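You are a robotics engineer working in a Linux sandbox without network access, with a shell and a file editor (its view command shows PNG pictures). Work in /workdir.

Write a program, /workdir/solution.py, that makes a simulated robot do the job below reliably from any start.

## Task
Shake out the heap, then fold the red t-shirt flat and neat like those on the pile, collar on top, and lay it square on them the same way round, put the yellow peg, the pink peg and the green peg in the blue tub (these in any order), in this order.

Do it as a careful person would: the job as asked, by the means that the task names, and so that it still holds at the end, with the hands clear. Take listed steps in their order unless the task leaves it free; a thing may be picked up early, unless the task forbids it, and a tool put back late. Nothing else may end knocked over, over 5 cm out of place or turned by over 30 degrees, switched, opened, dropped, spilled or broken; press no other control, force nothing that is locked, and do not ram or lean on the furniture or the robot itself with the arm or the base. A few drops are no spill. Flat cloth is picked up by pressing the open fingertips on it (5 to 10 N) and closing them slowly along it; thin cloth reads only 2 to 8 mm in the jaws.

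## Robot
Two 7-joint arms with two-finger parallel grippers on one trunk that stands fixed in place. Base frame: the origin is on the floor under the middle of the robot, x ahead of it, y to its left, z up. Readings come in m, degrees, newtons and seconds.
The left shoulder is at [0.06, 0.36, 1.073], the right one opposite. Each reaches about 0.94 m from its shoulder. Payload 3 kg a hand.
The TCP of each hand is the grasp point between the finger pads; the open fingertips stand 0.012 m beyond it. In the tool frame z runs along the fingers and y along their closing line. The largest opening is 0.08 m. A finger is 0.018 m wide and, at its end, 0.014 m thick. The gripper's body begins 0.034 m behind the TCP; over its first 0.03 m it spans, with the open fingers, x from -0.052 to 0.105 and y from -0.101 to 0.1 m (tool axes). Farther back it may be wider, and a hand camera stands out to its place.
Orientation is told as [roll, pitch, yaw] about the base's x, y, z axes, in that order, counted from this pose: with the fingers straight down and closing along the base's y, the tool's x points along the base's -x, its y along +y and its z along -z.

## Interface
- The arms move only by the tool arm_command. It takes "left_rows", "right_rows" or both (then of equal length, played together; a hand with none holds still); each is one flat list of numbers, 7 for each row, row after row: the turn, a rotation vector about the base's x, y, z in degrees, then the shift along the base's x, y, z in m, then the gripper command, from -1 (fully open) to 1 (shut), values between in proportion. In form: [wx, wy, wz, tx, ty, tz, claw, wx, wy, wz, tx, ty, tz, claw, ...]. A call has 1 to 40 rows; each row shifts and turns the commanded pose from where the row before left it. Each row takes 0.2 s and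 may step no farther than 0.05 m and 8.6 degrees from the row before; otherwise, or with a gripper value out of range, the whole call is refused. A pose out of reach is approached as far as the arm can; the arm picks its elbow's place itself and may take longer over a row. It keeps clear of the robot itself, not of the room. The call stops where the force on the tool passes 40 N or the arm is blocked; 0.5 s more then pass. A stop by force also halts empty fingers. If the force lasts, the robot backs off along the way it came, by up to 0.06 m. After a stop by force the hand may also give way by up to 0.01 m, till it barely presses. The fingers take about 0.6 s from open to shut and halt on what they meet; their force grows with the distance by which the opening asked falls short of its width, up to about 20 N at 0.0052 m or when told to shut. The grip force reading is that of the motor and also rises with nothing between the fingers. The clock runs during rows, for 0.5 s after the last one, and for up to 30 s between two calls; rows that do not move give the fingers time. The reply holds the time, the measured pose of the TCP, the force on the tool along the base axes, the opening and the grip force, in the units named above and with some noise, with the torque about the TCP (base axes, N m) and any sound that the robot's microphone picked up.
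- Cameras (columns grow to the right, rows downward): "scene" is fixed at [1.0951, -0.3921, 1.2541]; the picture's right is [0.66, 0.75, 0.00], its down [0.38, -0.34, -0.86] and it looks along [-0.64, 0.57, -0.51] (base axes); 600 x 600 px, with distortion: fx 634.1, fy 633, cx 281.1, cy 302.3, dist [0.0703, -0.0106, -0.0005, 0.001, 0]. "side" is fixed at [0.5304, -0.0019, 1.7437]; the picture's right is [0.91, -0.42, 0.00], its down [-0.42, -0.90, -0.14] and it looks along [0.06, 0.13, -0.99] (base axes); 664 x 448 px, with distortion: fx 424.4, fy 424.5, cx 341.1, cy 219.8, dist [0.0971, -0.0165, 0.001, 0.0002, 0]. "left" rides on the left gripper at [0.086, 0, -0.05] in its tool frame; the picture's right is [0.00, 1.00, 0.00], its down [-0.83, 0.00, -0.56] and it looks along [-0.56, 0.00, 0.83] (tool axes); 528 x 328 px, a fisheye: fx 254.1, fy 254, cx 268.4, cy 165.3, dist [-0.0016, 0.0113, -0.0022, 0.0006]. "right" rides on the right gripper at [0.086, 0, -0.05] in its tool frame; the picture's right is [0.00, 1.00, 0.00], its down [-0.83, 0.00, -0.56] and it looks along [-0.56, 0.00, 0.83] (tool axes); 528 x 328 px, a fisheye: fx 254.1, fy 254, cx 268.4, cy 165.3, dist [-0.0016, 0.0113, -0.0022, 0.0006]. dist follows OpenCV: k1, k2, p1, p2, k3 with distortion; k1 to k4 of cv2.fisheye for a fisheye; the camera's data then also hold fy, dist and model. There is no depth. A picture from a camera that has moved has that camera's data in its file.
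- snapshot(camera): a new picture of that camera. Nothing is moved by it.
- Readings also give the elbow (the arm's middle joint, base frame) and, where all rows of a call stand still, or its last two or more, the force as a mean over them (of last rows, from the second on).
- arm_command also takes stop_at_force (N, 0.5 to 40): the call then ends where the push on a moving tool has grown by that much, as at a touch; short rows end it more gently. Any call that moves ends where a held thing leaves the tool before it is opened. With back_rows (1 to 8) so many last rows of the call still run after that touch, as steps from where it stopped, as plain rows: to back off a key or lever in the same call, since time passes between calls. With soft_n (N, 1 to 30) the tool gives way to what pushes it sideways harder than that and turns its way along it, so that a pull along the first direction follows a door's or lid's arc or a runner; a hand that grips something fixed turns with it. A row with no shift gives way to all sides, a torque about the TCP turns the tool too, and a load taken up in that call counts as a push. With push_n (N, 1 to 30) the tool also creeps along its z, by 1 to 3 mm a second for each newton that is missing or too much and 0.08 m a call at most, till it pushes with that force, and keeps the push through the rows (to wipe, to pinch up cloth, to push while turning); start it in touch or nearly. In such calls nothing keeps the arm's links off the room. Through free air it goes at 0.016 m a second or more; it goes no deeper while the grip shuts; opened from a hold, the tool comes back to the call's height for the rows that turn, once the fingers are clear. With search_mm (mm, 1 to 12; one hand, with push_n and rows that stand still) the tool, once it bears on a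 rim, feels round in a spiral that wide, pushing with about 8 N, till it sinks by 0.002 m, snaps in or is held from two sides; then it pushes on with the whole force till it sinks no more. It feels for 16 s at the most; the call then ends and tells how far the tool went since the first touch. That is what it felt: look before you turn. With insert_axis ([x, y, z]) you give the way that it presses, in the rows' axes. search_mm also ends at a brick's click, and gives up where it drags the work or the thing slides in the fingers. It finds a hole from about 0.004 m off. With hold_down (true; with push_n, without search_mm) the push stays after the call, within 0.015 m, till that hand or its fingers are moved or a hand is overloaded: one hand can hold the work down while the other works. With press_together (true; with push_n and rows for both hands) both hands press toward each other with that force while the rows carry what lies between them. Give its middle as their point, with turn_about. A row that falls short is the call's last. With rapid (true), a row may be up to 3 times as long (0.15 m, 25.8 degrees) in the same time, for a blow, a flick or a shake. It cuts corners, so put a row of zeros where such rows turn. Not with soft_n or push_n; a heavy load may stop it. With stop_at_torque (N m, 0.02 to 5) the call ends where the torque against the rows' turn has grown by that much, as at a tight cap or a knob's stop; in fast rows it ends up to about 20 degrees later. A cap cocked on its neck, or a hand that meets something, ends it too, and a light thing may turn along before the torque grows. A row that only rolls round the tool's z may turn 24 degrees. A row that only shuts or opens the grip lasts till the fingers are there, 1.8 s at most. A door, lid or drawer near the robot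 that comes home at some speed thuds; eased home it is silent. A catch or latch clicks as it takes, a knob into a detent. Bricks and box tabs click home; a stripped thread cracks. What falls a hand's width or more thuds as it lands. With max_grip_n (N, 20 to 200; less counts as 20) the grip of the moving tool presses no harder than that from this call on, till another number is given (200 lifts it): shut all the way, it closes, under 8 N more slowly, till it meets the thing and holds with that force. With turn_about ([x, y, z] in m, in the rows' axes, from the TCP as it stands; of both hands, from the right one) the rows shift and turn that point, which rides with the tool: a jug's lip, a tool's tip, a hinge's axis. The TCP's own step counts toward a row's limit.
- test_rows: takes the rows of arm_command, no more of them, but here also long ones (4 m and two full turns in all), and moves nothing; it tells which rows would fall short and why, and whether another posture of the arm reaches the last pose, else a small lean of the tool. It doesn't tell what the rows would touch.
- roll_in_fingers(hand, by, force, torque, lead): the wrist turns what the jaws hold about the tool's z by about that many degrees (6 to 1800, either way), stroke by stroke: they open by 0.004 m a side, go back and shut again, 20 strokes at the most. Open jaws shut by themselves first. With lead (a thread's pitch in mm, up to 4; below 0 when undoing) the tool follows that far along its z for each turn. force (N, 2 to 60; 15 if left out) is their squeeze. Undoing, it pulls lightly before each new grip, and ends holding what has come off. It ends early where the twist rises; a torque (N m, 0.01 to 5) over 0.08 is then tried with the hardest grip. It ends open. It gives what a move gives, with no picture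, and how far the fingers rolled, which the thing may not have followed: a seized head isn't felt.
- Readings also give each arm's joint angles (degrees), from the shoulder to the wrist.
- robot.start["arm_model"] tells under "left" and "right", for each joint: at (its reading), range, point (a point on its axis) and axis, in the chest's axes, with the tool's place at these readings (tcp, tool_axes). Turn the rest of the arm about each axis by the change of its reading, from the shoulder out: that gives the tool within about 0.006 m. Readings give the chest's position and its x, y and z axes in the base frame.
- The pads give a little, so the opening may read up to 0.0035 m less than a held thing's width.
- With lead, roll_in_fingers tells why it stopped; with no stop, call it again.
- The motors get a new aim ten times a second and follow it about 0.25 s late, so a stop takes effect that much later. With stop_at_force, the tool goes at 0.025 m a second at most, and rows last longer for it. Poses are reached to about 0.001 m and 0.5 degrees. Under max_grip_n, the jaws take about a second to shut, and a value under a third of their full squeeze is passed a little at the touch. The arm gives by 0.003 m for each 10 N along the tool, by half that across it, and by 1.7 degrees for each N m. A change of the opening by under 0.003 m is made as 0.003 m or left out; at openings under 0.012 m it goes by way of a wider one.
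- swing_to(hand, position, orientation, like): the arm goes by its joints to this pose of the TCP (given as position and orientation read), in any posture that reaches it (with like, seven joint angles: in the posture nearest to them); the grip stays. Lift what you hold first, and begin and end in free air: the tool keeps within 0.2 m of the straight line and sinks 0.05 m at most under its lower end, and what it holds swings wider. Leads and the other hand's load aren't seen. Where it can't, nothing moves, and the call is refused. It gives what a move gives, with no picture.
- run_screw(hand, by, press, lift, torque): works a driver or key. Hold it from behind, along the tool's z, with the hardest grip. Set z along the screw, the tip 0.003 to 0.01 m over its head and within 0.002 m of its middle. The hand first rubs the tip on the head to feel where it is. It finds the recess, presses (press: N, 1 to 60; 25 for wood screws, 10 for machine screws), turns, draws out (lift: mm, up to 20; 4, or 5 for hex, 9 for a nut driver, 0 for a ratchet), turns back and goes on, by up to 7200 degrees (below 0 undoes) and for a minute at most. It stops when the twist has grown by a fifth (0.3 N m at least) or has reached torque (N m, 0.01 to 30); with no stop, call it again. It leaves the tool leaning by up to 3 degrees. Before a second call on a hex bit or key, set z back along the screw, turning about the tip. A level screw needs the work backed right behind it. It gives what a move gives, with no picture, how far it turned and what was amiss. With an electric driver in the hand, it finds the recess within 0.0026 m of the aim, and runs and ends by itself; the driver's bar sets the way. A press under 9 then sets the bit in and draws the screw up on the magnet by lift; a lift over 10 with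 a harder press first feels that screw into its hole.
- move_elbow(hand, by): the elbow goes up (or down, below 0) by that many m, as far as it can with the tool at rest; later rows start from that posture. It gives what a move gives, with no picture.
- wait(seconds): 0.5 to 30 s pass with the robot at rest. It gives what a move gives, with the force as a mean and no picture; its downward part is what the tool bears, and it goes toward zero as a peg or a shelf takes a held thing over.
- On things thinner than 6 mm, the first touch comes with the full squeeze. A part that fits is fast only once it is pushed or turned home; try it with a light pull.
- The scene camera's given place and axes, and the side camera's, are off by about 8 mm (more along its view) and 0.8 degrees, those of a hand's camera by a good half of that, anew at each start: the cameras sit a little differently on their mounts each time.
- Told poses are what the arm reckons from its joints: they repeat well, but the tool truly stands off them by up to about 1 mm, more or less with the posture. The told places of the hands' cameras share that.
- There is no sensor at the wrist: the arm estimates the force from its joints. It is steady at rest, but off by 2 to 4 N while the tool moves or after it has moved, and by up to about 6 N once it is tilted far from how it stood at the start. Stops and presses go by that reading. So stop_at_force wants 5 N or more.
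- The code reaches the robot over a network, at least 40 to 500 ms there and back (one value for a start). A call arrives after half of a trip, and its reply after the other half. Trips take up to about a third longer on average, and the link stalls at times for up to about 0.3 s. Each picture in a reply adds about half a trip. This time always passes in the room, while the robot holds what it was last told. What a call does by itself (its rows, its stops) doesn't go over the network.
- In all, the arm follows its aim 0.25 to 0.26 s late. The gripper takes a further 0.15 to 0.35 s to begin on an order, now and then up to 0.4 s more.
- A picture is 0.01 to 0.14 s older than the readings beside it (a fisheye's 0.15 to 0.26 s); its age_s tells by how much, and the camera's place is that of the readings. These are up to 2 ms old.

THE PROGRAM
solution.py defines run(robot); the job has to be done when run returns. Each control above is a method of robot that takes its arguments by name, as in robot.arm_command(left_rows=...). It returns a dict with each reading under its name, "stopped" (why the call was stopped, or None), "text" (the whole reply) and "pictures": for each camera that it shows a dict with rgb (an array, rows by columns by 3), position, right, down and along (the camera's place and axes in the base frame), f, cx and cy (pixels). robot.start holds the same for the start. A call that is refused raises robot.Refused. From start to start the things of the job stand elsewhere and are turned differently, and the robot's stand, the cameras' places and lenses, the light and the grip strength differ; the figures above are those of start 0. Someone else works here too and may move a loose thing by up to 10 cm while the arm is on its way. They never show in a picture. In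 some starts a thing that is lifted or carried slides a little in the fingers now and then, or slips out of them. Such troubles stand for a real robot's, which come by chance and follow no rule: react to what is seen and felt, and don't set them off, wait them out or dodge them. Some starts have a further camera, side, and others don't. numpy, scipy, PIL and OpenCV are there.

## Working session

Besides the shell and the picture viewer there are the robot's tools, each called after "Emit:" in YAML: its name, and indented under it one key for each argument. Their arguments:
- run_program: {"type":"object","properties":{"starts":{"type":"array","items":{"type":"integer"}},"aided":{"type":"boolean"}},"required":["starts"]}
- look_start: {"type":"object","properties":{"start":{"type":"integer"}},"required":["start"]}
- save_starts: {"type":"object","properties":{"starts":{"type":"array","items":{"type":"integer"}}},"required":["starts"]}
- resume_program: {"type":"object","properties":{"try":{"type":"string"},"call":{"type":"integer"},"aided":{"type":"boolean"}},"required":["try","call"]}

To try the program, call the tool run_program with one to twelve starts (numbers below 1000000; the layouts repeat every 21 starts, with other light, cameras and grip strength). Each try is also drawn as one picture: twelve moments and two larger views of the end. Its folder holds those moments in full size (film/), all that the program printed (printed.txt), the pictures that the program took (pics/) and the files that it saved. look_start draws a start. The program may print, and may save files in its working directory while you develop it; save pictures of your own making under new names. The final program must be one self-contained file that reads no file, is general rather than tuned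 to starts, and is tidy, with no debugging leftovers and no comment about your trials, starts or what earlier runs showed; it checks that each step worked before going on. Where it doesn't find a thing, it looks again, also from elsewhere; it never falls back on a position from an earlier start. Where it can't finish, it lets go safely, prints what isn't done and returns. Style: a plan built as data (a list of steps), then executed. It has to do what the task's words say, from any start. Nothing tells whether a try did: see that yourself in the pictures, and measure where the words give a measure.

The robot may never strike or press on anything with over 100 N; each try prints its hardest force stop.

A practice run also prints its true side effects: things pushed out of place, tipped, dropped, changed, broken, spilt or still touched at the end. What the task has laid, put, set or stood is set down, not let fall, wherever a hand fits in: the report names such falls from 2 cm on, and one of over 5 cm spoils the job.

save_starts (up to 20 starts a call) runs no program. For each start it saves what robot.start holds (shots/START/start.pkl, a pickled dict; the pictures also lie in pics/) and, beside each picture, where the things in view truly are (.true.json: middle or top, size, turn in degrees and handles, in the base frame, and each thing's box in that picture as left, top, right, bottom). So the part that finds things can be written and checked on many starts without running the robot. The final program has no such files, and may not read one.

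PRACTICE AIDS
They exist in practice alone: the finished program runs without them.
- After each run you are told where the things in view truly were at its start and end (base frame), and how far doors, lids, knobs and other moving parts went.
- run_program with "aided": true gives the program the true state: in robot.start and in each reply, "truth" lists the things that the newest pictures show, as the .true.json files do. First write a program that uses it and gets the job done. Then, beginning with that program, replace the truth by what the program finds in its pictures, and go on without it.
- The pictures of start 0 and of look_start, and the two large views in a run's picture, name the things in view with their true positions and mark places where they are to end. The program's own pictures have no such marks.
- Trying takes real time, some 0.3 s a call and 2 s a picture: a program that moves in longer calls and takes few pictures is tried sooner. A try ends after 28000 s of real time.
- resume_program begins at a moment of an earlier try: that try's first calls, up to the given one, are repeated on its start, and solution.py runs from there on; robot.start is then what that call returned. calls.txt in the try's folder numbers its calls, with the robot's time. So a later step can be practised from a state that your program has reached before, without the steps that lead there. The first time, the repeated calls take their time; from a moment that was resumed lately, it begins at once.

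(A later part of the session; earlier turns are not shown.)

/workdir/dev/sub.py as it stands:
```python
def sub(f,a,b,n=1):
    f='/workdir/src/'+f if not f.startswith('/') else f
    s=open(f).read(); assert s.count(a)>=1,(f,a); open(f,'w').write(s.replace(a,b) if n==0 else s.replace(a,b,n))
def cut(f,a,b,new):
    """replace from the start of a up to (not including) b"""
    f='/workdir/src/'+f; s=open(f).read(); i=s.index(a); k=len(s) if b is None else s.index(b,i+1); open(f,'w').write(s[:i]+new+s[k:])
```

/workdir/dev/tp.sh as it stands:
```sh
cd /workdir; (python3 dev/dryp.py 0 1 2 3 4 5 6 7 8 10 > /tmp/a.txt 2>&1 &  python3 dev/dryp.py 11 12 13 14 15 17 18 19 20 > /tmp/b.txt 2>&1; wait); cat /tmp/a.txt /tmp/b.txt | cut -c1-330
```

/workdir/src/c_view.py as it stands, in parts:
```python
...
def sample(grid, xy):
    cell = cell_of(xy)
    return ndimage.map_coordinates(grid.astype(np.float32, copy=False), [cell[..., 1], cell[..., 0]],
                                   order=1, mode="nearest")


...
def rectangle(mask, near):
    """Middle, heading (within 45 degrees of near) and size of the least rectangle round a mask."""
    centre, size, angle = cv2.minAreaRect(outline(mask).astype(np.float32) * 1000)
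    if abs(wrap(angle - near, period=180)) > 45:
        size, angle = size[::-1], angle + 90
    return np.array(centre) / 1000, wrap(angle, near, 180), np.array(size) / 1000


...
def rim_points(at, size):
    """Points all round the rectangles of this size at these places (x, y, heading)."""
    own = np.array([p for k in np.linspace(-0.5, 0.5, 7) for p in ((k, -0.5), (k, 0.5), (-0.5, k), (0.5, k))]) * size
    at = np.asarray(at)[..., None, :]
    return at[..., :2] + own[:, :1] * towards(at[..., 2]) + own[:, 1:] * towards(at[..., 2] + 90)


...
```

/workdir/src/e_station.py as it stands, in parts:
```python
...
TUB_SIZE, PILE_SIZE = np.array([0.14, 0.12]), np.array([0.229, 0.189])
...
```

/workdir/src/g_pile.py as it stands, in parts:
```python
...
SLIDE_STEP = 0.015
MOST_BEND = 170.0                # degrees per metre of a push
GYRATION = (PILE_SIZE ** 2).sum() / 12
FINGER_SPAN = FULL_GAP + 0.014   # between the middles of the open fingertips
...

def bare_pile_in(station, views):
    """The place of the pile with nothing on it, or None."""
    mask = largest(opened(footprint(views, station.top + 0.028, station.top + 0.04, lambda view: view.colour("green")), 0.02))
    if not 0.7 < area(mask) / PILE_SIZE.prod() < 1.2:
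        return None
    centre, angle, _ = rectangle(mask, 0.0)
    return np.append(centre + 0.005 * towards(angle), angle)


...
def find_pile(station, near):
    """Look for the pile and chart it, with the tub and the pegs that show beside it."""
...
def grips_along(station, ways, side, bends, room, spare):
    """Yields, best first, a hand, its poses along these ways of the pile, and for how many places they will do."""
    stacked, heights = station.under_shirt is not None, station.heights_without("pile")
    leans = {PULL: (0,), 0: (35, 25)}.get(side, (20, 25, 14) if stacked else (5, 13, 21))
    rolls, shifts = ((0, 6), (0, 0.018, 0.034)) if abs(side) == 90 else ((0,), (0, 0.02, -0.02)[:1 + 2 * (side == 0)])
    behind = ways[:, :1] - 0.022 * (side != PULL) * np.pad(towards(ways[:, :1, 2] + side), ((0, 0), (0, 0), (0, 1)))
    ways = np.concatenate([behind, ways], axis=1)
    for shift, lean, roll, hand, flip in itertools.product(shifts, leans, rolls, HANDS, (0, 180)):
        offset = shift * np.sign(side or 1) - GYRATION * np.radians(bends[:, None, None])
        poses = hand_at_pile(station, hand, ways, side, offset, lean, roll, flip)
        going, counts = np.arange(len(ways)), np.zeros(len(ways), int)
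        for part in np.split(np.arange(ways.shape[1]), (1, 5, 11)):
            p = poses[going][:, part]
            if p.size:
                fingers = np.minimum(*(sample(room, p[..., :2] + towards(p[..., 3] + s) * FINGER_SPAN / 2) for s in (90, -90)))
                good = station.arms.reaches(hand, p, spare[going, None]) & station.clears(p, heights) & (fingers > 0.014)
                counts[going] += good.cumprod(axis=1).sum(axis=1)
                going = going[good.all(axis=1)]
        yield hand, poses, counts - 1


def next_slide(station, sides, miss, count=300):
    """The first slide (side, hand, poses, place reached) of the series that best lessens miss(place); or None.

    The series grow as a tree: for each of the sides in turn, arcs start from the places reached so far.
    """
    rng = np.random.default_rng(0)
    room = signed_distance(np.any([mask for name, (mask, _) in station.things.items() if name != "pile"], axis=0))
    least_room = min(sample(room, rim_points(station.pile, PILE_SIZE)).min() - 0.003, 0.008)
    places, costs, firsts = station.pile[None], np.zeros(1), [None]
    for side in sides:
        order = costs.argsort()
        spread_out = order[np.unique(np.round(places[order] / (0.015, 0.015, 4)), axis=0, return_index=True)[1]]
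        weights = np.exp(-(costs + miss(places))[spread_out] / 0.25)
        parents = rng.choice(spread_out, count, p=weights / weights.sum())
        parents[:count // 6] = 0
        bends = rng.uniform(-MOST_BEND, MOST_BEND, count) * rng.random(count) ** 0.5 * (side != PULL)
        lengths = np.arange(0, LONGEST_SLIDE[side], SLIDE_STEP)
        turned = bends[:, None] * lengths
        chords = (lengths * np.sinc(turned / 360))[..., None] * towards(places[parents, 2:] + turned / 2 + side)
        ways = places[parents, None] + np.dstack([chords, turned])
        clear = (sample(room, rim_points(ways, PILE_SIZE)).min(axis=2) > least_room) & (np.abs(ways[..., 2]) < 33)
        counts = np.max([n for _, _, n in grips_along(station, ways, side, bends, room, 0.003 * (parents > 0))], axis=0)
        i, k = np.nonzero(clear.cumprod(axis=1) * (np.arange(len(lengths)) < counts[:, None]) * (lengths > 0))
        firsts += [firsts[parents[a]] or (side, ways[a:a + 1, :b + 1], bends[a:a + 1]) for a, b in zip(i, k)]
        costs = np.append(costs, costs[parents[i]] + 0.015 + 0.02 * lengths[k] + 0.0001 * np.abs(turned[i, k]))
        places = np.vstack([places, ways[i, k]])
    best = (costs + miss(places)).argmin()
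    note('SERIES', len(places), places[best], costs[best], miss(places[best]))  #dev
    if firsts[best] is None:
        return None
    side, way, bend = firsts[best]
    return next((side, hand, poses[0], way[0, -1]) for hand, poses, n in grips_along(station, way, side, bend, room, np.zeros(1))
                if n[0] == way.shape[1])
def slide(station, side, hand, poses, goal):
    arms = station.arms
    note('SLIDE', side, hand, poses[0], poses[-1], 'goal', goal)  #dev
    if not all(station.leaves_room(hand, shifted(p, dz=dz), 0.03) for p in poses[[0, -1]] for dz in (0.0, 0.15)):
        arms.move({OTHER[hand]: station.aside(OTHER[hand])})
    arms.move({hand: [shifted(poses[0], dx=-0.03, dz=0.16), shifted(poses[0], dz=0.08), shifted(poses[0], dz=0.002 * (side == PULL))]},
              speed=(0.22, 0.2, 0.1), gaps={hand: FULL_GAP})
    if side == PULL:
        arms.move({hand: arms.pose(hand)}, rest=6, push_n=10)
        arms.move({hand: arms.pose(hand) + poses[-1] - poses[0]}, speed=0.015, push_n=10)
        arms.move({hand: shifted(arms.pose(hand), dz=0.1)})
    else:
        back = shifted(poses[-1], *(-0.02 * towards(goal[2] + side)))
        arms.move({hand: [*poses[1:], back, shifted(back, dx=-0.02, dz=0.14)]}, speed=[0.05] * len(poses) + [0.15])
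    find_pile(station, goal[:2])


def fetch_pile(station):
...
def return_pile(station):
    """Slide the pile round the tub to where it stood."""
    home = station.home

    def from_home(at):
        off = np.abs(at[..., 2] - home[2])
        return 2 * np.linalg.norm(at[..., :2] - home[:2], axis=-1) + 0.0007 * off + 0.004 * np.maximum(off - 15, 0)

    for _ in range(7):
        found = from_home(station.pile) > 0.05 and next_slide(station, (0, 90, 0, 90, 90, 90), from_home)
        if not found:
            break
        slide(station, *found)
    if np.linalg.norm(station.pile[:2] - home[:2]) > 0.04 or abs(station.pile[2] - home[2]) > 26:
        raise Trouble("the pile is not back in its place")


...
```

```bash
cd /workdir && python3 - <<'EOF'
exec(open('/workdir/dev/sub.py').read())
sub('g_pile.py','MOST_BEND = 170.0 ','MOST_BEND = 330.0 ')
sub('g_pile.py','''        going, counts = np.arange(len(ways)), np.zeros(len(ways), int)
''','''        going = np.flatnonzero(np.abs(offset) + FINGER_SPAN / 2 < PILE_SIZE[int(side == 0)] / 2 - 0.014)
        counts = np.zeros(len(ways), int)
''')
sub('g_pile.py','rng.random(count) ** 0.5 *','rng.random(count) *')
sub('g_pile.py','+ 0.0001 * np.abs(turned[i, k]))','+ 5e-7 * turned[i, k] * bends[i])')
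EOF
time bash dev/tp.sh
```

```text
0 [0.89 0.19 5.75] -90l(0.90,0.10,6) 180l(0.87,0.10,6) -90l(0.87,0.04,6) -90l(0.87,0.03,7) 180l(0.79,0.02,8) | 0l(0.86,0.03,6) 90r(0.87,0.16,-12) off [ -0.029  -0.029 -17.352] TROUBLE the pile is not back in its place 15s
1 [0.85 0.23 3.75] -90l(0.84,0.05,-10) 180l(0.78,0.06,-9) | 0l(0.83,0.05,2) 90r(0.84,0.18,-13) 90l(0.86,0.22,-8) off [  0.015   0.001 -11.044] ok 14s
2 [  0.87   0.24 -18.  ] 180l(0.84,0.25,-18) -90l(0.79,0.04,-10) | 90r(0.81,0.10,-23) 90l(0.87,0.24,-23) off [ 0.    -0.    -6.179] ok 13s
3 [ 0.89  0.27 -5.  ] -90l(0.88,0.10,-3) 180l(0.75,0.11,-2) | 0l(0.82,0.11,1) 90r(0.82,0.14,-5) off [-0.068 -0.133 -0.307] TROUBLE the pile is not back in its place 11s
4 [ 0.87  0.27 10.  ] -90l(0.89,0.09,2) 180l(0.75,0.09,0) | 0l(0.82,0.08,-10) 90r(0.84,0.16,-13) 90l(0.86,0.27,-5) off [ -0.015   0.003 -14.599] ok 14s
5 [ 0.89  0.38 -3.  ] 180l(0.86,0.38,-3) -90l(0.83,0.20,-15) -90l(0.80,0.10,-23) | 90l(0.89,0.38,-10) off [ 0.003  0.003 -8.277] ok 13s
6 [0.88 0.25 1.25] 180l(0.85,0.25,1) -90l(0.84,0.03,-10) 180l(0.80,0.04,-10) | 90r(0.83,0.13,-30) 90l(0.88,0.25,-14) off [ -0.001  -0.005 -13.71 ] ok 18s
7 [ 0.87  0.34 21.25] -90l(0.93,0.17,13) 180l(0.84,0.15,15) 180l(0.71,0.12,13) | 0l(0.83,0.13,-1) 90r(0.84,0.17,-11) 90l(0.85,0.35,7) off [ -0.023   0.004 -13.723] ok 17s
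8 [  0.86   0.31 -16.  ] -90l(0.86,0.28,-14) -90l(0.85,0.23,-14) -90l(0.80,0.09,-21) | 90l(0.87,0.32,-12) off [0.001 0.005 4.316] ok 12s
10 [0.88 0.33 3.  ] -90l(0.88,0.12,-5) -90l(0.87,0.09,-6) 180l(0.75,0.11,-7) | 0l(0.81,0.09,-14) 90l(0.87,0.34,-12) off [ -0.006   0.006 -15.385] ok 14s
11 [ 0.85  0.21 -6.75] -90l(0.82,0.05,-10) 180l(0.78,0.06,-10) | 0l(0.80,0.06,-7) 90r(0.84,0.21,-21) off [ -0.008  -0.005 -13.398] ok 13s
12 [0.84 0.22 6.5 ] -90l(0.83,0.06,-12) 180l(0.79,0.07,-12) | 90r(0.81,0.14,-22) 90l(0.83,0.22,-9) off [ -0.01    0.007 -13.517] ok 15s
13 [0.89 0.38 6.  ] 180l(0.85,0.37,6) -90l(0.80,0.09,-22) | 90r(0.82,0.13,-26) 90l(0.90,0.37,-7) off [  0.011  -0.009 -12.053] ok 15s
14 [  0.89   0.25 -13.  ] 180l(0.85,0.26,-13) -90l(0.80,0.08,-19) | 90r(0.82,0.12,-30) 90l(0.89,0.24,-26) off [ -0.004  -0.005 -13.387] ok 13s
15 [ 0.89  0.32 -4.  ] 180l(0.88,0.32,-4) -90l(0.87,0.15,-4) 180l(0.73,0.16,-4) | 0l(0.82,0.15,-6) 90l(0.85,0.23,-31) 90l(0.89,0.32,-15) off [ -0.002   0.004 -11.313] ok 20s
17 [  0.86   0.34 -11.  ] -90l(0.80,0.07,-16) | 90l(0.86,0.34,-9) off [0.003 0.007 1.44 ] ok 7s
18 [ 0.89  0.28 -7.  ] 180l(0.87,0.28,-7) -90l(0.82,0.04,-14) 180l(0.80,0.04,-16) | 90r(0.82,0.10,-26) 90l(0.89,0.29,-11) off [ 0.006  0.009 -4.958] ok 14s
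19 [0.87 0.38 3.25] -90l(0.86,0.12,-10) 180l(0.74,0.14,-9) | 0l(0.82,0.13,-10) 90l(0.87,0.37,-12) off [ -0.007  -0.005 -17.018] ok 12s
20 [ 0.85  0.23 -0.5 ] -90l(0.83,0.02,-10) 180l(0.79,0.03,-9) | 90r(0.82,0.13,-23) 90l(0.85,0.23,-9) off [ 0.004 -0.005 -9.337] ok 15s
real	2m31.672s
user	4m38.756s
sys	0m1.417s
```

```bash
cd /workdir && python3 - <<'EOF'
exec(open('/workdir/dev/sub.py').read())
sub('g_pile.py','''    least_room = min(sample(room, rim_points(station.pile, PILE_SIZE)).min() - 0.003, 0.008)
''','')
sub('g_pile.py','''        clear = (sample(room, rim_points(ways, PILE_SIZE)).min(axis=2) > least_room) & (np.abs(ways[..., 2]) < 33)
''','''        gaps = np.minimum.accumulate(sample(room, rim_points(ways, PILE_SIZE)).min(axis=2), axis=1)
        crowding = np.maximum(np.minimum(gaps[:, :1], 0.012) - gaps, 0)
        clear = (gaps > np.minimum(gaps[:, :1], 0) - 0.01) & (np.abs(ways[..., 2]) < 42)
''')
sub('g_pile.py','0.003 * (parents > 0))], axis=0)','0.007 * (parents > 0))], axis=0)')
sub('g_pile.py','+ 5e-7 * turned[i, k] * bends[i])','+ 5e-7 * turned[i, k] * bends[i] + 3 * crowding[i, k])')
sub('g_pile.py','MOST_BEND = 330.0 ','MOST_BEND = 400.0 ')
sub('g_pile.py','count=300)','count=400)')
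sub('g_pile.py','(0, 90, 0, 90, 90, 90), from_home)','(-90, 0, 90, 0, 90, 90, 90), from_home)')
sub('g_pile.py','> 0.04 or abs(station.pile[2] - home[2]) > 26','> 0.046 or abs(station.pile[2] - home[2]) > 27')
sub('g_pile.py','''def bare_pile_in(station, views):
    """The place of the pile with nothing on it, or None."""''','''def bare_pile_in(station, views):
    """The place of the pile with nothing on it, or None."""''')
sub('g_pile.py','''    centre, angle, _ = rectangle(mask, 0.0)
    return np.append(centre + 0.005''','''    centre, angle, _ = rectangle(mask, 0.0 if station.pile is None else station.pile[2])
    return np.append(centre + 0.005''')
sub('g_pile.py','''    find_pile(station, goal[:2])

''','''    station.pile = goal
    find_pile(station, goal[:2])

''')
EOF
time bash dev/tp.sh
```

```text
0 [0.89 0.19 5.75] -90l(0.91,0.12,18) 180l(0.87,0.11,19) -90l(0.88,0.07,16) 180l(0.76,0.04,16) | 0l(0.82,0.07,38) 0l(0.93,0.13,21) off [ 0.036 -0.062 14.66 ] TROUBLE the pile is not back in its place 18s
1 [0.85 0.23 3.75] -90l(0.84,0.05,-10) 180l(0.78,0.06,-10) | -90l(0.76,0.00,-18) 90r(0.79,0.08,-31) 90l(0.85,0.23,-11) off [  0.005   0.001 -15.599] ok 24s
2 [  0.87   0.24 -18.  ] 180l(0.84,0.25,-18) -90l(0.80,0.08,-18) | 90l(0.86,0.24,-26) off [-0.009 -0.004 -8.886] ok 12s
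3 [ 0.89  0.27 -5.  ] -90l(0.88,0.09,-2) 180l(0.76,0.09,-2) | 0l(0.83,0.08,-10) 90r(0.86,0.17,-19) 90l(0.89,0.28,-20) off [  0.003   0.002 -13.346] ok 20s
4 [ 0.87  0.27 10.  ] -90l(0.89,0.10,2) 180l(0.74,0.10,1) | 0l(0.83,0.10,-2) 90r(0.83,0.16,-14) 90l(0.86,0.28,-5) off [ -0.014   0.013 -15.31 ] ok 26s
5 [ 0.89  0.38 -3.  ] 180l(0.85,0.38,-3) -90l(0.84,0.25,-3) -90l(0.80,0.10,-25) | 90l(0.89,0.37,-12) off [ -0.002  -0.013 -10.684] ok 18s
6 [0.88 0.25 1.25] 180l(0.85,0.25,1) -90l(0.84,0.03,-10) 180l(0.79,0.04,-10) | 90r(0.83,0.16,-27) 90l(0.87,0.26,-14) off [ -0.011   0.003 -17.141] ok 23s
7 [ 0.87  0.34 21.25] -90l(0.93,0.17,14) 180l(0.81,0.14,15) 180l(0.71,0.11,17) | 0l(0.83,0.12,-2) 90r(0.85,0.18,-8) 90l(0.86,0.26,-13) 90l(0.87,0.34,-4) off [  0.002  -0.007 -23.831] ok 29s
8 [  0.86   0.31 -16.  ] -90l(0.85,0.27,-12) -90l(0.82,0.10,-12) 180l(0.76,0.13,-14) | -90l(0.75,0.11,-17) -90l(0.75,0.10,-18) 0l(0.80,0.08,-22) 90l(0.86,0.31,-8) off [ 0.    -0.008  6.227] ok 40s
10 [0.88 0.33 3.  ] -90l(0.88,0.11,-2) 180l(0.74,0.11,-2) | 0l(0.83,0.10,-14) 90l(0.86,0.20,-18) 90l(0.90,0.33,-11) off [  0.017  -0.007 -11.856] ok 21s
11 [ 0.85  0.21 -6.75] -90l(0.82,0.05,-10) 180l(0.78,0.06,-10) | 90r(0.80,0.13,-36) 90l(0.84,0.21,-22) off [ -0.002   0.001 -14.189] ok 20s
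12 [0.84 0.22 6.5 ] -90l(0.84,0.03,-10) 180l(0.79,0.04,-11) | 90r(0.80,0.08,-18) 90l(0.83,0.22,-8) off [ -0.009   0.007 -13.478] ok 18s
13 [0.89 0.38 6.  ] 180l(0.86,0.38,6) -90l(0.84,0.08,-10) 180l(0.77,0.10,-10) | -90l(0.76,0.05,-22) 90r(0.82,0.16,-27) 90l(0.89,0.38,-9) off [ -0.001  -0.001 -16.071] ok 31s
14 [  0.89   0.25 -13.  ] 180l(0.85,0.26,-13) -90l(0.82,0.15,-19) -90l(0.78,0.01,-10) | 90r(0.81,0.07,-31) 90l(0.89,0.25,-22) off [ 0.001 -0.008 -7.247] ok 21s
15 [ 0.89  0.32 -4.  ] 180l(0.85,0.32,-4) -90l(0.83,0.14,-6) 180l(0.74,0.15,-8) | 0l(0.81,0.15,-2) -90l(0.80,0.08,-22) 90l(0.89,0.32,-19) off [ -0.008   0.002 -14.831] ok 27s
17 [  0.86   0.34 -11.  ] -90l(0.79,0.09,-18) | 90l(0.86,0.33,-7) off [-0.    -0.003  4.856] ok 11s
18 [ 0.89  0.28 -7.  ] 180l(0.87,0.28,-7) -90l(0.84,0.02,-6) 180l(0.80,0.03,-7) | 90r(0.82,0.10,-28) 90l(0.89,0.27,-12) off [-0.001 -0.003 -8.383] ok 18s
19 [0.87 0.38 3.25] -90l(0.86,0.11,-10) 180l(0.75,0.13,-12) | 0l(0.83,0.11,-18) 90l(0.87,0.38,-3) off [ 0.    -0.003 -8.37 ] ok 18s
20 [ 0.85  0.23 -0.5 ] -90l(0.83,0.04,-11) 180l(0.78,0.05,-12) | 90r(0.82,0.16,-30) 90l(0.85,0.23,-12) off [  0.001  -0.006 -10.642] ok 20s
real	4m0.928s
user	7m3.769s
sys	0m1.319s
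```

```bash
cd /workdir && wc -l src/*.py && cat mk.sh && cat src/a_head.py src/b_arms.py
```

```text
   79 src/a_head.py
  157 src/b_arms.py
  211 src/c_view.py
   96 src/d_pattern.py
  157 src/e_station.py
  396 src/f_cloth.py
  235 src/g_pile.py
  133 src/h_pegs.py
   60 src/z_plan.py
 1524 total
#!/bin/bash
# mk.sh [extra dev files]  -> dev build;  mk.sh final -> tidy build
cd /workdir
if [ "$1" = final ]; then cat src/*.py | grep -v '#dev$' > solution.py; else cat src/*.py dev/devlog.py "$@" > solution.py; fi
python3 -m py_compile solution.py
"""Shake out a t-shirt, fold it, lay it on the pile, and put three pegs in a tub.

All places are in the table's frame: the base frame turned about z, so that x
runs from the near edge into the table and y along that edge to the left.
A pose is [x, y, z, yaw, lean_x, lean_y] in m and degrees: yaw is the heading in
which the hand's camera faces, and the fingers lean from straight down towards
(lean_x, lean_y).
"""
import collections
import contextlib
import functools
import itertools

import cv2
import numpy as np
from scipy import ndimage, optimize
from scipy.spatial.transform import Rotation

HANDS = ("left", "right")
OTHER = {"left": "right", "right": "left"}
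SIDE = {"left": 1, "right": -1}
UP = np.array([0.0, 0.0, 1.0])
FINGERS_DOWN = np.diag([-1.0, 1.0, -1.0])
FULL_GAP = 0.08
TIP = 0.012                      # the fingertips stand this far beyond the TCP


class Trouble(Exception):
    """A step did not work out."""


# ------------------------------------------------------------------ geometry

def heading(v):
    v = np.asarray(v)
    return np.degrees(np.arctan2(v[..., 1], v[..., 0]))


def towards(angle):
    return np.stack([np.cos(np.radians(angle)), np.sin(np.radians(angle))], axis=-1)


def dot(a, b):
    return (a * b).sum(axis=-1, keepdims=True)


def unit(v):
    v = np.asarray(v, float)
    return v / np.sqrt(np.maximum(dot(v, v), 1e-18))


def wrap(angle, about=0.0, period=360.0):
    return (angle - about + period / 2) % period - period / 2 + about


def turn(angle):
    c, s = towards(angle)
    return np.array([[c, -s, 0.0], [s, c, 0.0], [0.0, 0.0, 1.0]])


def pose(xy, z, yaw, lean=(0.0, 0.0)):
    p = np.empty(np.shape(xy)[:-1] + (6,))
    p[..., :2], p[..., 2], p[..., 3], p[..., 4:] = xy, z, yaw, lean
    return p


def shifted(p, dx=0.0, dy=0.0, dz=0.0):
    return p + np.array([dx, dy, dz, 0.0, 0.0, 0.0])


def at_height(p, z):
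    return shifted(p, dz=z - p[2])


def tool_axes(p):
    poses = np.reshape(p, (-1, 6))
    lean = Rotation.from_rotvec(poses[:, [5, 4, 3]] * (1, -1, 0), degrees=True)
    yaw = Rotation.from_rotvec(poses[:, [5, 4, 3]] * (0, 0, 1), degrees=True)
    return ((lean * yaw).as_matrix() @ FINGERS_DOWN).reshape(np.shape(p)[:-1] + (3, 3))

# ---------------------------------------------------------------------- arms

UPPER_ARM, FOREARM, WRIST_TO_TCP, WRIST_OFFSET = 0.3266, 0.3928, 0.207, 0.088
FOREARM_KINK = np.radians(12.1)
ARM_RADIUS, ARM_MARGIN = 0.065, 0.035
STRETCH = 0.708                  # shoulder to wrist, a little short of straight
YAW_RANGE = (-95.0, 185.0)       # of the right hand against its arm; the left is mirrored
# Balls (x, y, z, radius in tool axes) that cover the hand, and the corners of its underside.
HAND_BALLS = np.array([[0, y, -0.07, 0.04] for y in (-0.07, 0, 0.07)]
                      + [[0.086, 0, -0.06, 0.03], [-0.035, 0, -0.06, 0.025], [0, 0, -0.01, 0.025]]
                      + [[0, 0, z, 0.06] for z in (-0.14, -0.2, -0.25)])
UNDERSIDE = np.array([[x, y, -0.034] for x in (-0.03, 0.03) for y in (-0.1, -0.05, 0.05, 0.1)]
                     + [[x, y, -0.034] for x in (-0.052, 0.068, 0.105) for y in (-0.025, 0.025)])


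class Arms:
    """Both arms: what they can reach, and moves along lists of poses."""

    def __init__(self, robot):
        self.robot = robot
        self.last = robot.start
        self.frame = 0.0
        self.gap = {h: FULL_GAP if self.last[h + "_finger_gap"] > 0.02 else 0.0 for h in HANDS}

    # -- model

    def shoulder(self, hand):
        return turn(-self.frame) @ np.array([0.06, 0.36 * SIDE[hand], 1.073])

    def bearing(self, hand, xy):
        return heading(np.asarray(xy)[..., :2] - self.shoulder(hand)[:2])

    def limb(self, hand, p):
        """Elbow and wrist at these poses, with the elbow up, and the reach to spare."""
        shoulder, z = self.shoulder(hand), tool_axes(p)[..., 2]
        flange = p[..., :3] - WRIST_TO_TCP * z
        forearm = flange - shoulder
        for _ in range(3):
            wrist = flange - WRIST_OFFSET * unit(forearm - z * dot(forearm, z))
            span = wrist - shoulder
            out, needed = unit(span * (1 - UP)), np.sqrt(dot(span, span))
            length = np.minimum(needed, UPPER_ARM + FOREARM - 1e-3)
            rise = np.arctan2(span[..., 2:], dot(span, out)) + np.arccos(np.clip(
                (UPPER_ARM ** 2 + length ** 2 - FOREARM ** 2) / (2 * UPPER_ARM * length), -1, 1))
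            elbow = shoulder + UPPER_ARM * (out * np.cos(rise) + UP * np.sin(rise))
            slope = np.arctan2((wrist - elbow)[..., 2:], dot(wrist - elbow, out)) - FOREARM_KINK
            bent = out * np.cos(slope) + UP * np.sin(slope)
            forearm = np.where(dot(bent, z) > 0.95, forearm, bent)
        return elbow, wrist, STRETCH - needed[..., 0]

    def reaches(self, hand, p, spare=0.0):
        twist = -SIDE[hand] * (p[..., 3] - self.bearing(hand, p))
        return (twist > YAW_RANGE[0] - 0.1) & (twist < YAW_RANGE[1] + 0.1) & (self.limb(hand, p)[2] >= spare)

    def balls(self, hand, p):
        """Balls that cover the hand and, in the last six, the forearm."""
        elbow, wrist, _ = self.limb(hand, p)
        arm = [[*(wrist + (elbow - wrist) * t), ARM_RADIUS] for t in np.linspace(0, 1, 6)]
        centres = p[:3] + HAND_BALLS[:, :3] @ tool_axes(p).T
        return np.vstack([np.column_stack([centres, HAND_BALLS[:, 3]]), arm])

    def room_between(self, poses):
        """How much nearer the arms could come before the robot holds them apart."""
        a, b = (self.balls(h, poses[h]) for h in HANDS)
        a[-6:, 3] += ARM_MARGIN
        b[-6:, 3] += ARM_MARGIN
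        return (np.linalg.norm(a[:, None, :3] - b[:, :3], axis=2) - a[:, None, 3] - b[:, 3]).min()

    def leaning(self, hand, xy, z, yaw, least=0.0, besides=(0.0, 0.0), out=None):
        """The pose that reaches this place with the least lean outward (or to the heading out)."""
        leans = np.arange(least, 71.0, 2.5)[:, None] * towards(self.bearing(hand, xy) if out is None else out)
        poses = pose(np.broadcast_to(xy, leans.shape), z, yaw, leans + besides)
        spare = self.limb(hand, poses)[2]
        return poses[np.minimum(spare, 0.0).argmax()]

    def unwound(self, hand, xy, yaw):
        """The same heading, counted from the middle of the wrist's range."""
        return wrap(yaw, self.bearing(hand, xy) - SIDE[hand] * np.mean(YAW_RANGE))

    def yaw_within_range(self, hand, xy, yaw):
        bearing = self.bearing(hand, xy)
        return bearing - SIDE[hand] * np.clip(-SIDE[hand] * (yaw - bearing), *YAW_RANGE)

    # -- readings

    def pose(self, hand):
        back = turn(-self.frame)
        xyz = back @ self.last[hand + "_position"]
        tilt = back @ Rotation.from_euler("xyz", self.last[hand + "_orientation"], degrees=True).as_matrix()
        z = -tilt[:, 2]
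        lean = unit(z[:2]) * np.degrees(np.arccos(np.clip(-z[2], -1, 1)))
        upright = Rotation.from_rotvec([-lean[1], lean[0], 0.0], degrees=True).as_matrix() @ tilt
        return pose(xyz[:2], xyz[2], self.unwound(hand, xyz, heading(upright[:, 0])), lean)

    def opening(self, hand):
        return self.last[hand + "_finger_gap"]

    # -- moves

    def _send(self, rows, **options):
        self.last = self.robot.arm_command(
            **{h + "_rows": [float(x) for x in np.ravel(r)] for h, r in rows.items()}, **options)
        return self.last["stopped"]

    def move(self, ways, speed=0.22, gaps=None, rest=0, **options):
        """Move the hands together through their lists of poses (speed in m/s).

        gaps gives the openings to take on the way. Returns whether a touch that was
        asked for ended the move; any other stop, or falling short, is a Trouble.
        """
        ways = {h: [self.pose(h), *np.atleast_2d(w)] for h, w in ways.items()}
        legs = len(next(iter(ways.values()))) - 1
        speeds = np.broadcast_to(speed, legs)
        most_turn = 24.0 if options.get("rapid") else 8.0
        paths = {h: [w[0]] for h, w in ways.items()}
        for i in range(legs):
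            steps = [w[i + 1] - w[i] for w in ways.values()]
            count = max(1, *(int(np.ceil(max(np.linalg.norm(s[:3]) / (speeds[i] * 0.2),
                                             (abs(s[3]) + np.hypot(s[4], s[5])) / most_turn) - 1e-6))
                             for s in steps))
            for h, w in ways.items():
                paths[h] += [w[i] + (w[i + 1] - w[i]) * (k + 1) / count for k in range(count)]
        self.gap.update(gaps or {})
        rows, forth = {}, turn(self.frame)
        for h, path in paths.items():
            path += [path[-1]] * rest
            rows[h] = [[*forth @ Rotation.from_matrix(tool_axes(b) @ tool_axes(a).T).as_rotvec(degrees=True),
                        *forth @ (b[:3] - a[:3]), 1 - 2 * self.gap[h] / FULL_GAP]
                       for a, b in zip(path, path[1:])]
        for first in range(0, len(next(iter(rows.values()))), 40):
            stopped = self._send({h: r[first:first + 40] for h, r in rows.items()}, **options)
            if stopped and "as much as was asked" in stopped:
                return True
            if stopped:
                raise Trouble(stopped)
        for h, w in ways.items():
            if "push_n" not in options and np.linalg.norm(self.pose(h)[:3] - w[-1][:3]) > 0.02:
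                raise Trouble(f"the {h} hand fell short of {w[-1].round(3)} at {self.pose(h).round(3)}")
        return False

    def feel(self, hand, p, speed=0.012):
        """Go gently towards a pose till something is touched; returns how much of the way is left."""
        self.move({hand: p}, speed=speed, stop_at_force=6)
        return np.linalg.norm(self.pose(hand)[:3] - p[:3])

    def jaws(self, gaps, wait_rows=0, **options):
        """Set the openings with the hands at rest, after wait_rows rows as they are."""
        rows = {h: [[0] * 6 + [1 - 2 * g / FULL_GAP] for g in [self.gap[h]] * wait_rows + [gap]]
                for h, gap in gaps.items()}
        self.gap.update(gaps)
        return self._send(rows, **options)

    def shake(self, hands, strokes=3, depth=0.11):
        self.move({h: [shifted(self.pose(h), dz=dz) for dz in (-depth, 0.0) * strokes] for h in hands},
                  speed=0.7, rest=2, rapid=True)
```

```bash
cd /workdir && cat src/z_plan.py && cat dev/devlog.py dev/few.py dev/sv.py
```

```text
# ---------------------------------------------------------------------- plan

# needs tells from the last look whether the shirt is as the step wants it; that checks the step before.
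Step = collections.namedtuple("Step", "name act needs", defaults=[None])

PLAN = [
    Step("find the table and the heap", survey),
    Step("shake out the heap", shake_out),
    Step("spread the shirt out", spread, needs=open_hem),
    Step("smooth it with its chest up", face_up, needs=smooth_sides),
    Step("fold its sides under", fold_sides, needs=fold_line),
    Step("fold it in half", fold_in_half, needs=strip_shape),
    Step("bring the pile within reach", fetch_pile, needs=is_packet),
    Step("lay the shirt on the pile", stack, needs=is_packet),
    Step("slide the pile back to its place", return_pile),
    *(Step(f"put the {colour} peg in the tub", functools.partial(put_peg, colour=colour)) for colour in PEGS),
]
MOST_SETBACKS = 8
MOST_GOES = 2                    # at a step that needs something, before the shirt is shaken out anew


def step_to_resume(station, index, goes):
    """After a setback: let go, look, and find the latest step up to this one that can be begun."""
    if station.lane is not None:
        let_go(station)
    if PLAN[index].needs:
        station.look()
    while PLAN[index].needs and (goes[index] >= MOST_GOES or not PLAN[index].needs(station)):
        index -= 1
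    return index


def run(robot):
    robot = Spy(robot)  #dev
    station, goes = Station(robot), collections.Counter()
    index, setbacks, troubled = 0, 0, False
    while index < len(PLAN) and setbacks <= MOST_SETBACKS:
        try:
            if troubled:
                index, troubled = step_to_resume(station, index, goes), False
            step = PLAN[index]
            note('STEP', step.name, robot.t)  #dev
            if step.needs is None:
                goes.clear()
            elif not step.needs(station):
                raise Trouble("the shirt does not lie as this step needs")
            goes[index] += 1
            step.act(station)
            index += 1
        except (Trouble, robot.Refused) as trouble:
            print(f"Setback at '{PLAN[index].name}': {trouble}")
            note('SETBACK', PLAN[index].name, trouble)  #dev
            setbacks, troubled = setbacks + 1, True
    with contextlib.suppress(Trouble, robot.Refused):
        if station.lane is not None:
            let_go(station)
    print("Not done: " + "; ".join(step.name for step in PLAN[index:]) if index < len(PLAN) else "Done.")
    shot(station, 'end')  #dev


import time, pickle, traceback
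_log=open('log.txt','w'); _t0=time.time(); _n=[0]; _spy=[None]
np.set_printoptions(precision=3,suppress=True,linewidth=200)
def note(*a): print(*a,file=_log,flush=True)
def truth(name,st):
    t=_spy[0].truth.get(name)
    if t is None: return None
    return 'truly', turn(-st.arms.frame)@t['centre'], t.get('yaw',0)-st.arms.frame
class Spy:
    def __init__(s,r): s.r=r; s.start=r.start; s.Refused=r.Refused; s.n=0; s.truth={t['name']:t for t in r.start.get('truth',[])}; s.t=r.start['time_s']; _spy[0]=s
    def __getattr__(s,name):
        def f(**k):
            r=getattr(s.r,name)(**k); s.n+=1
            s.truth.update({t['name']:t for t in r.get('truth',[])})
            if 'left_position' in r:
                s.t=r['time_s']
                o={a:b for a,b in k.items() if 'rows' not in a}
                note(f"  #{s.n} t={r['time_s']} w={time.time()-_t0:.0f} {o or ''}",*[f"{h[0].upper()}{np.array(r[h+'_position'])}{np.array(r[h+'_orientation']).round().astype(int)}F{np.array(r[h+'_force'])} {r[h+'_finger_gap']*1000:.1f}mm {r[h+'_grip_force']}N" for h in HANDS if h+'_rows' in k or name!='arm_command'],(r['stopped'] or '')[:120], r['text'].split('time_s')[0][:240].strip() if not r['stopped'] else '')
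            return r
        return f
    def own(s):
        t=s.truth.get('small red t-shirt')
        return None if t is None else np.array(t['own_corners']+[t['neck']])
def shot(st,tag):
    _n[0]+=1; v=st.robot.snapshot(camera='scene')['pictures']['scene']; cv2.imwrite(f'v{_n[0]:02d}_{tag}.jpg',v['rgb'][...,::-1])
def dump(tag,st,mask=None):
    _n[0]+=1; name=f'v{_n[0]:02d}_{tag}'; views=st.views; z=st.top+0.006; own=_spy[0].own()
    if own is not None: own=own@turn(st.arms.frame)
    note('DUMP',name,'call',_spy[0].n,'' if mask is None else f'area {area(mask):.4f}')
    pickle.dump(dict(views=[v.picture for v in views],clear=[np.packbits(v.clear) for v in views],z=z,frame=st.arms.frame,own=own,truth=_spy[0].truth,edge=st.edge,lane=st.lane),open(name+'.pkl','wb'))
    acc=np.zeros((*MAP_XY.shape[:2],3)); W=np.zeros(MAP_XY.shape[:2])+1e-9
    for v in views:
        rgb,c=v.from_above(z,v.picture['rgb'],v.clear); w=c/(np.linalg.norm(MAP_XY-v.position[:2],axis=2)**2+0.05)**6
        acc+=rgb*w[...,None]; W+=w
    im=np.ascontiguousarray((acc/W[...,None]).astype(np.uint8)[...,::-1])
    if mask is not None and mask.any(): cv2.polylines(im,[cell_of(outline(mask)).astype(np.int32)],True,(255,255,255),1)
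    cv2.drawContours(im,cv2.findContours((st.heights>0).astype(np.uint8),cv2.RETR_LIST,cv2.CHAIN_APPROX_NONE)[0],-1,(0,200,255),1)
    if own is not None and mask is not None:
        for p in own: cv2.circle(im,tuple(int(x) for x in cell_of(np.array(p))),4,(255,255,0),1)
    cv2.imwrite(name+'.jpg',im[50:400,190:720][::-1,::-1])
MOST_SETBACKS=2
def run(robot):
    robot=Spy(robot); st=Station(robot)
    try:
        survey(st); st.look()
        find_pile(st,(st.edge+0.35,st.lane[1]+0.12))
    except Trouble as e: print('TROUBLE',e); note('SETBACK',e)
    pickle.dump(dict(things=st.things,lane=st.lane,edge=st.edge,top=st.top,frame=st.arms.frame,truth=robot.truth,pile=st.pile),open('chart.pkl','wb'))
```

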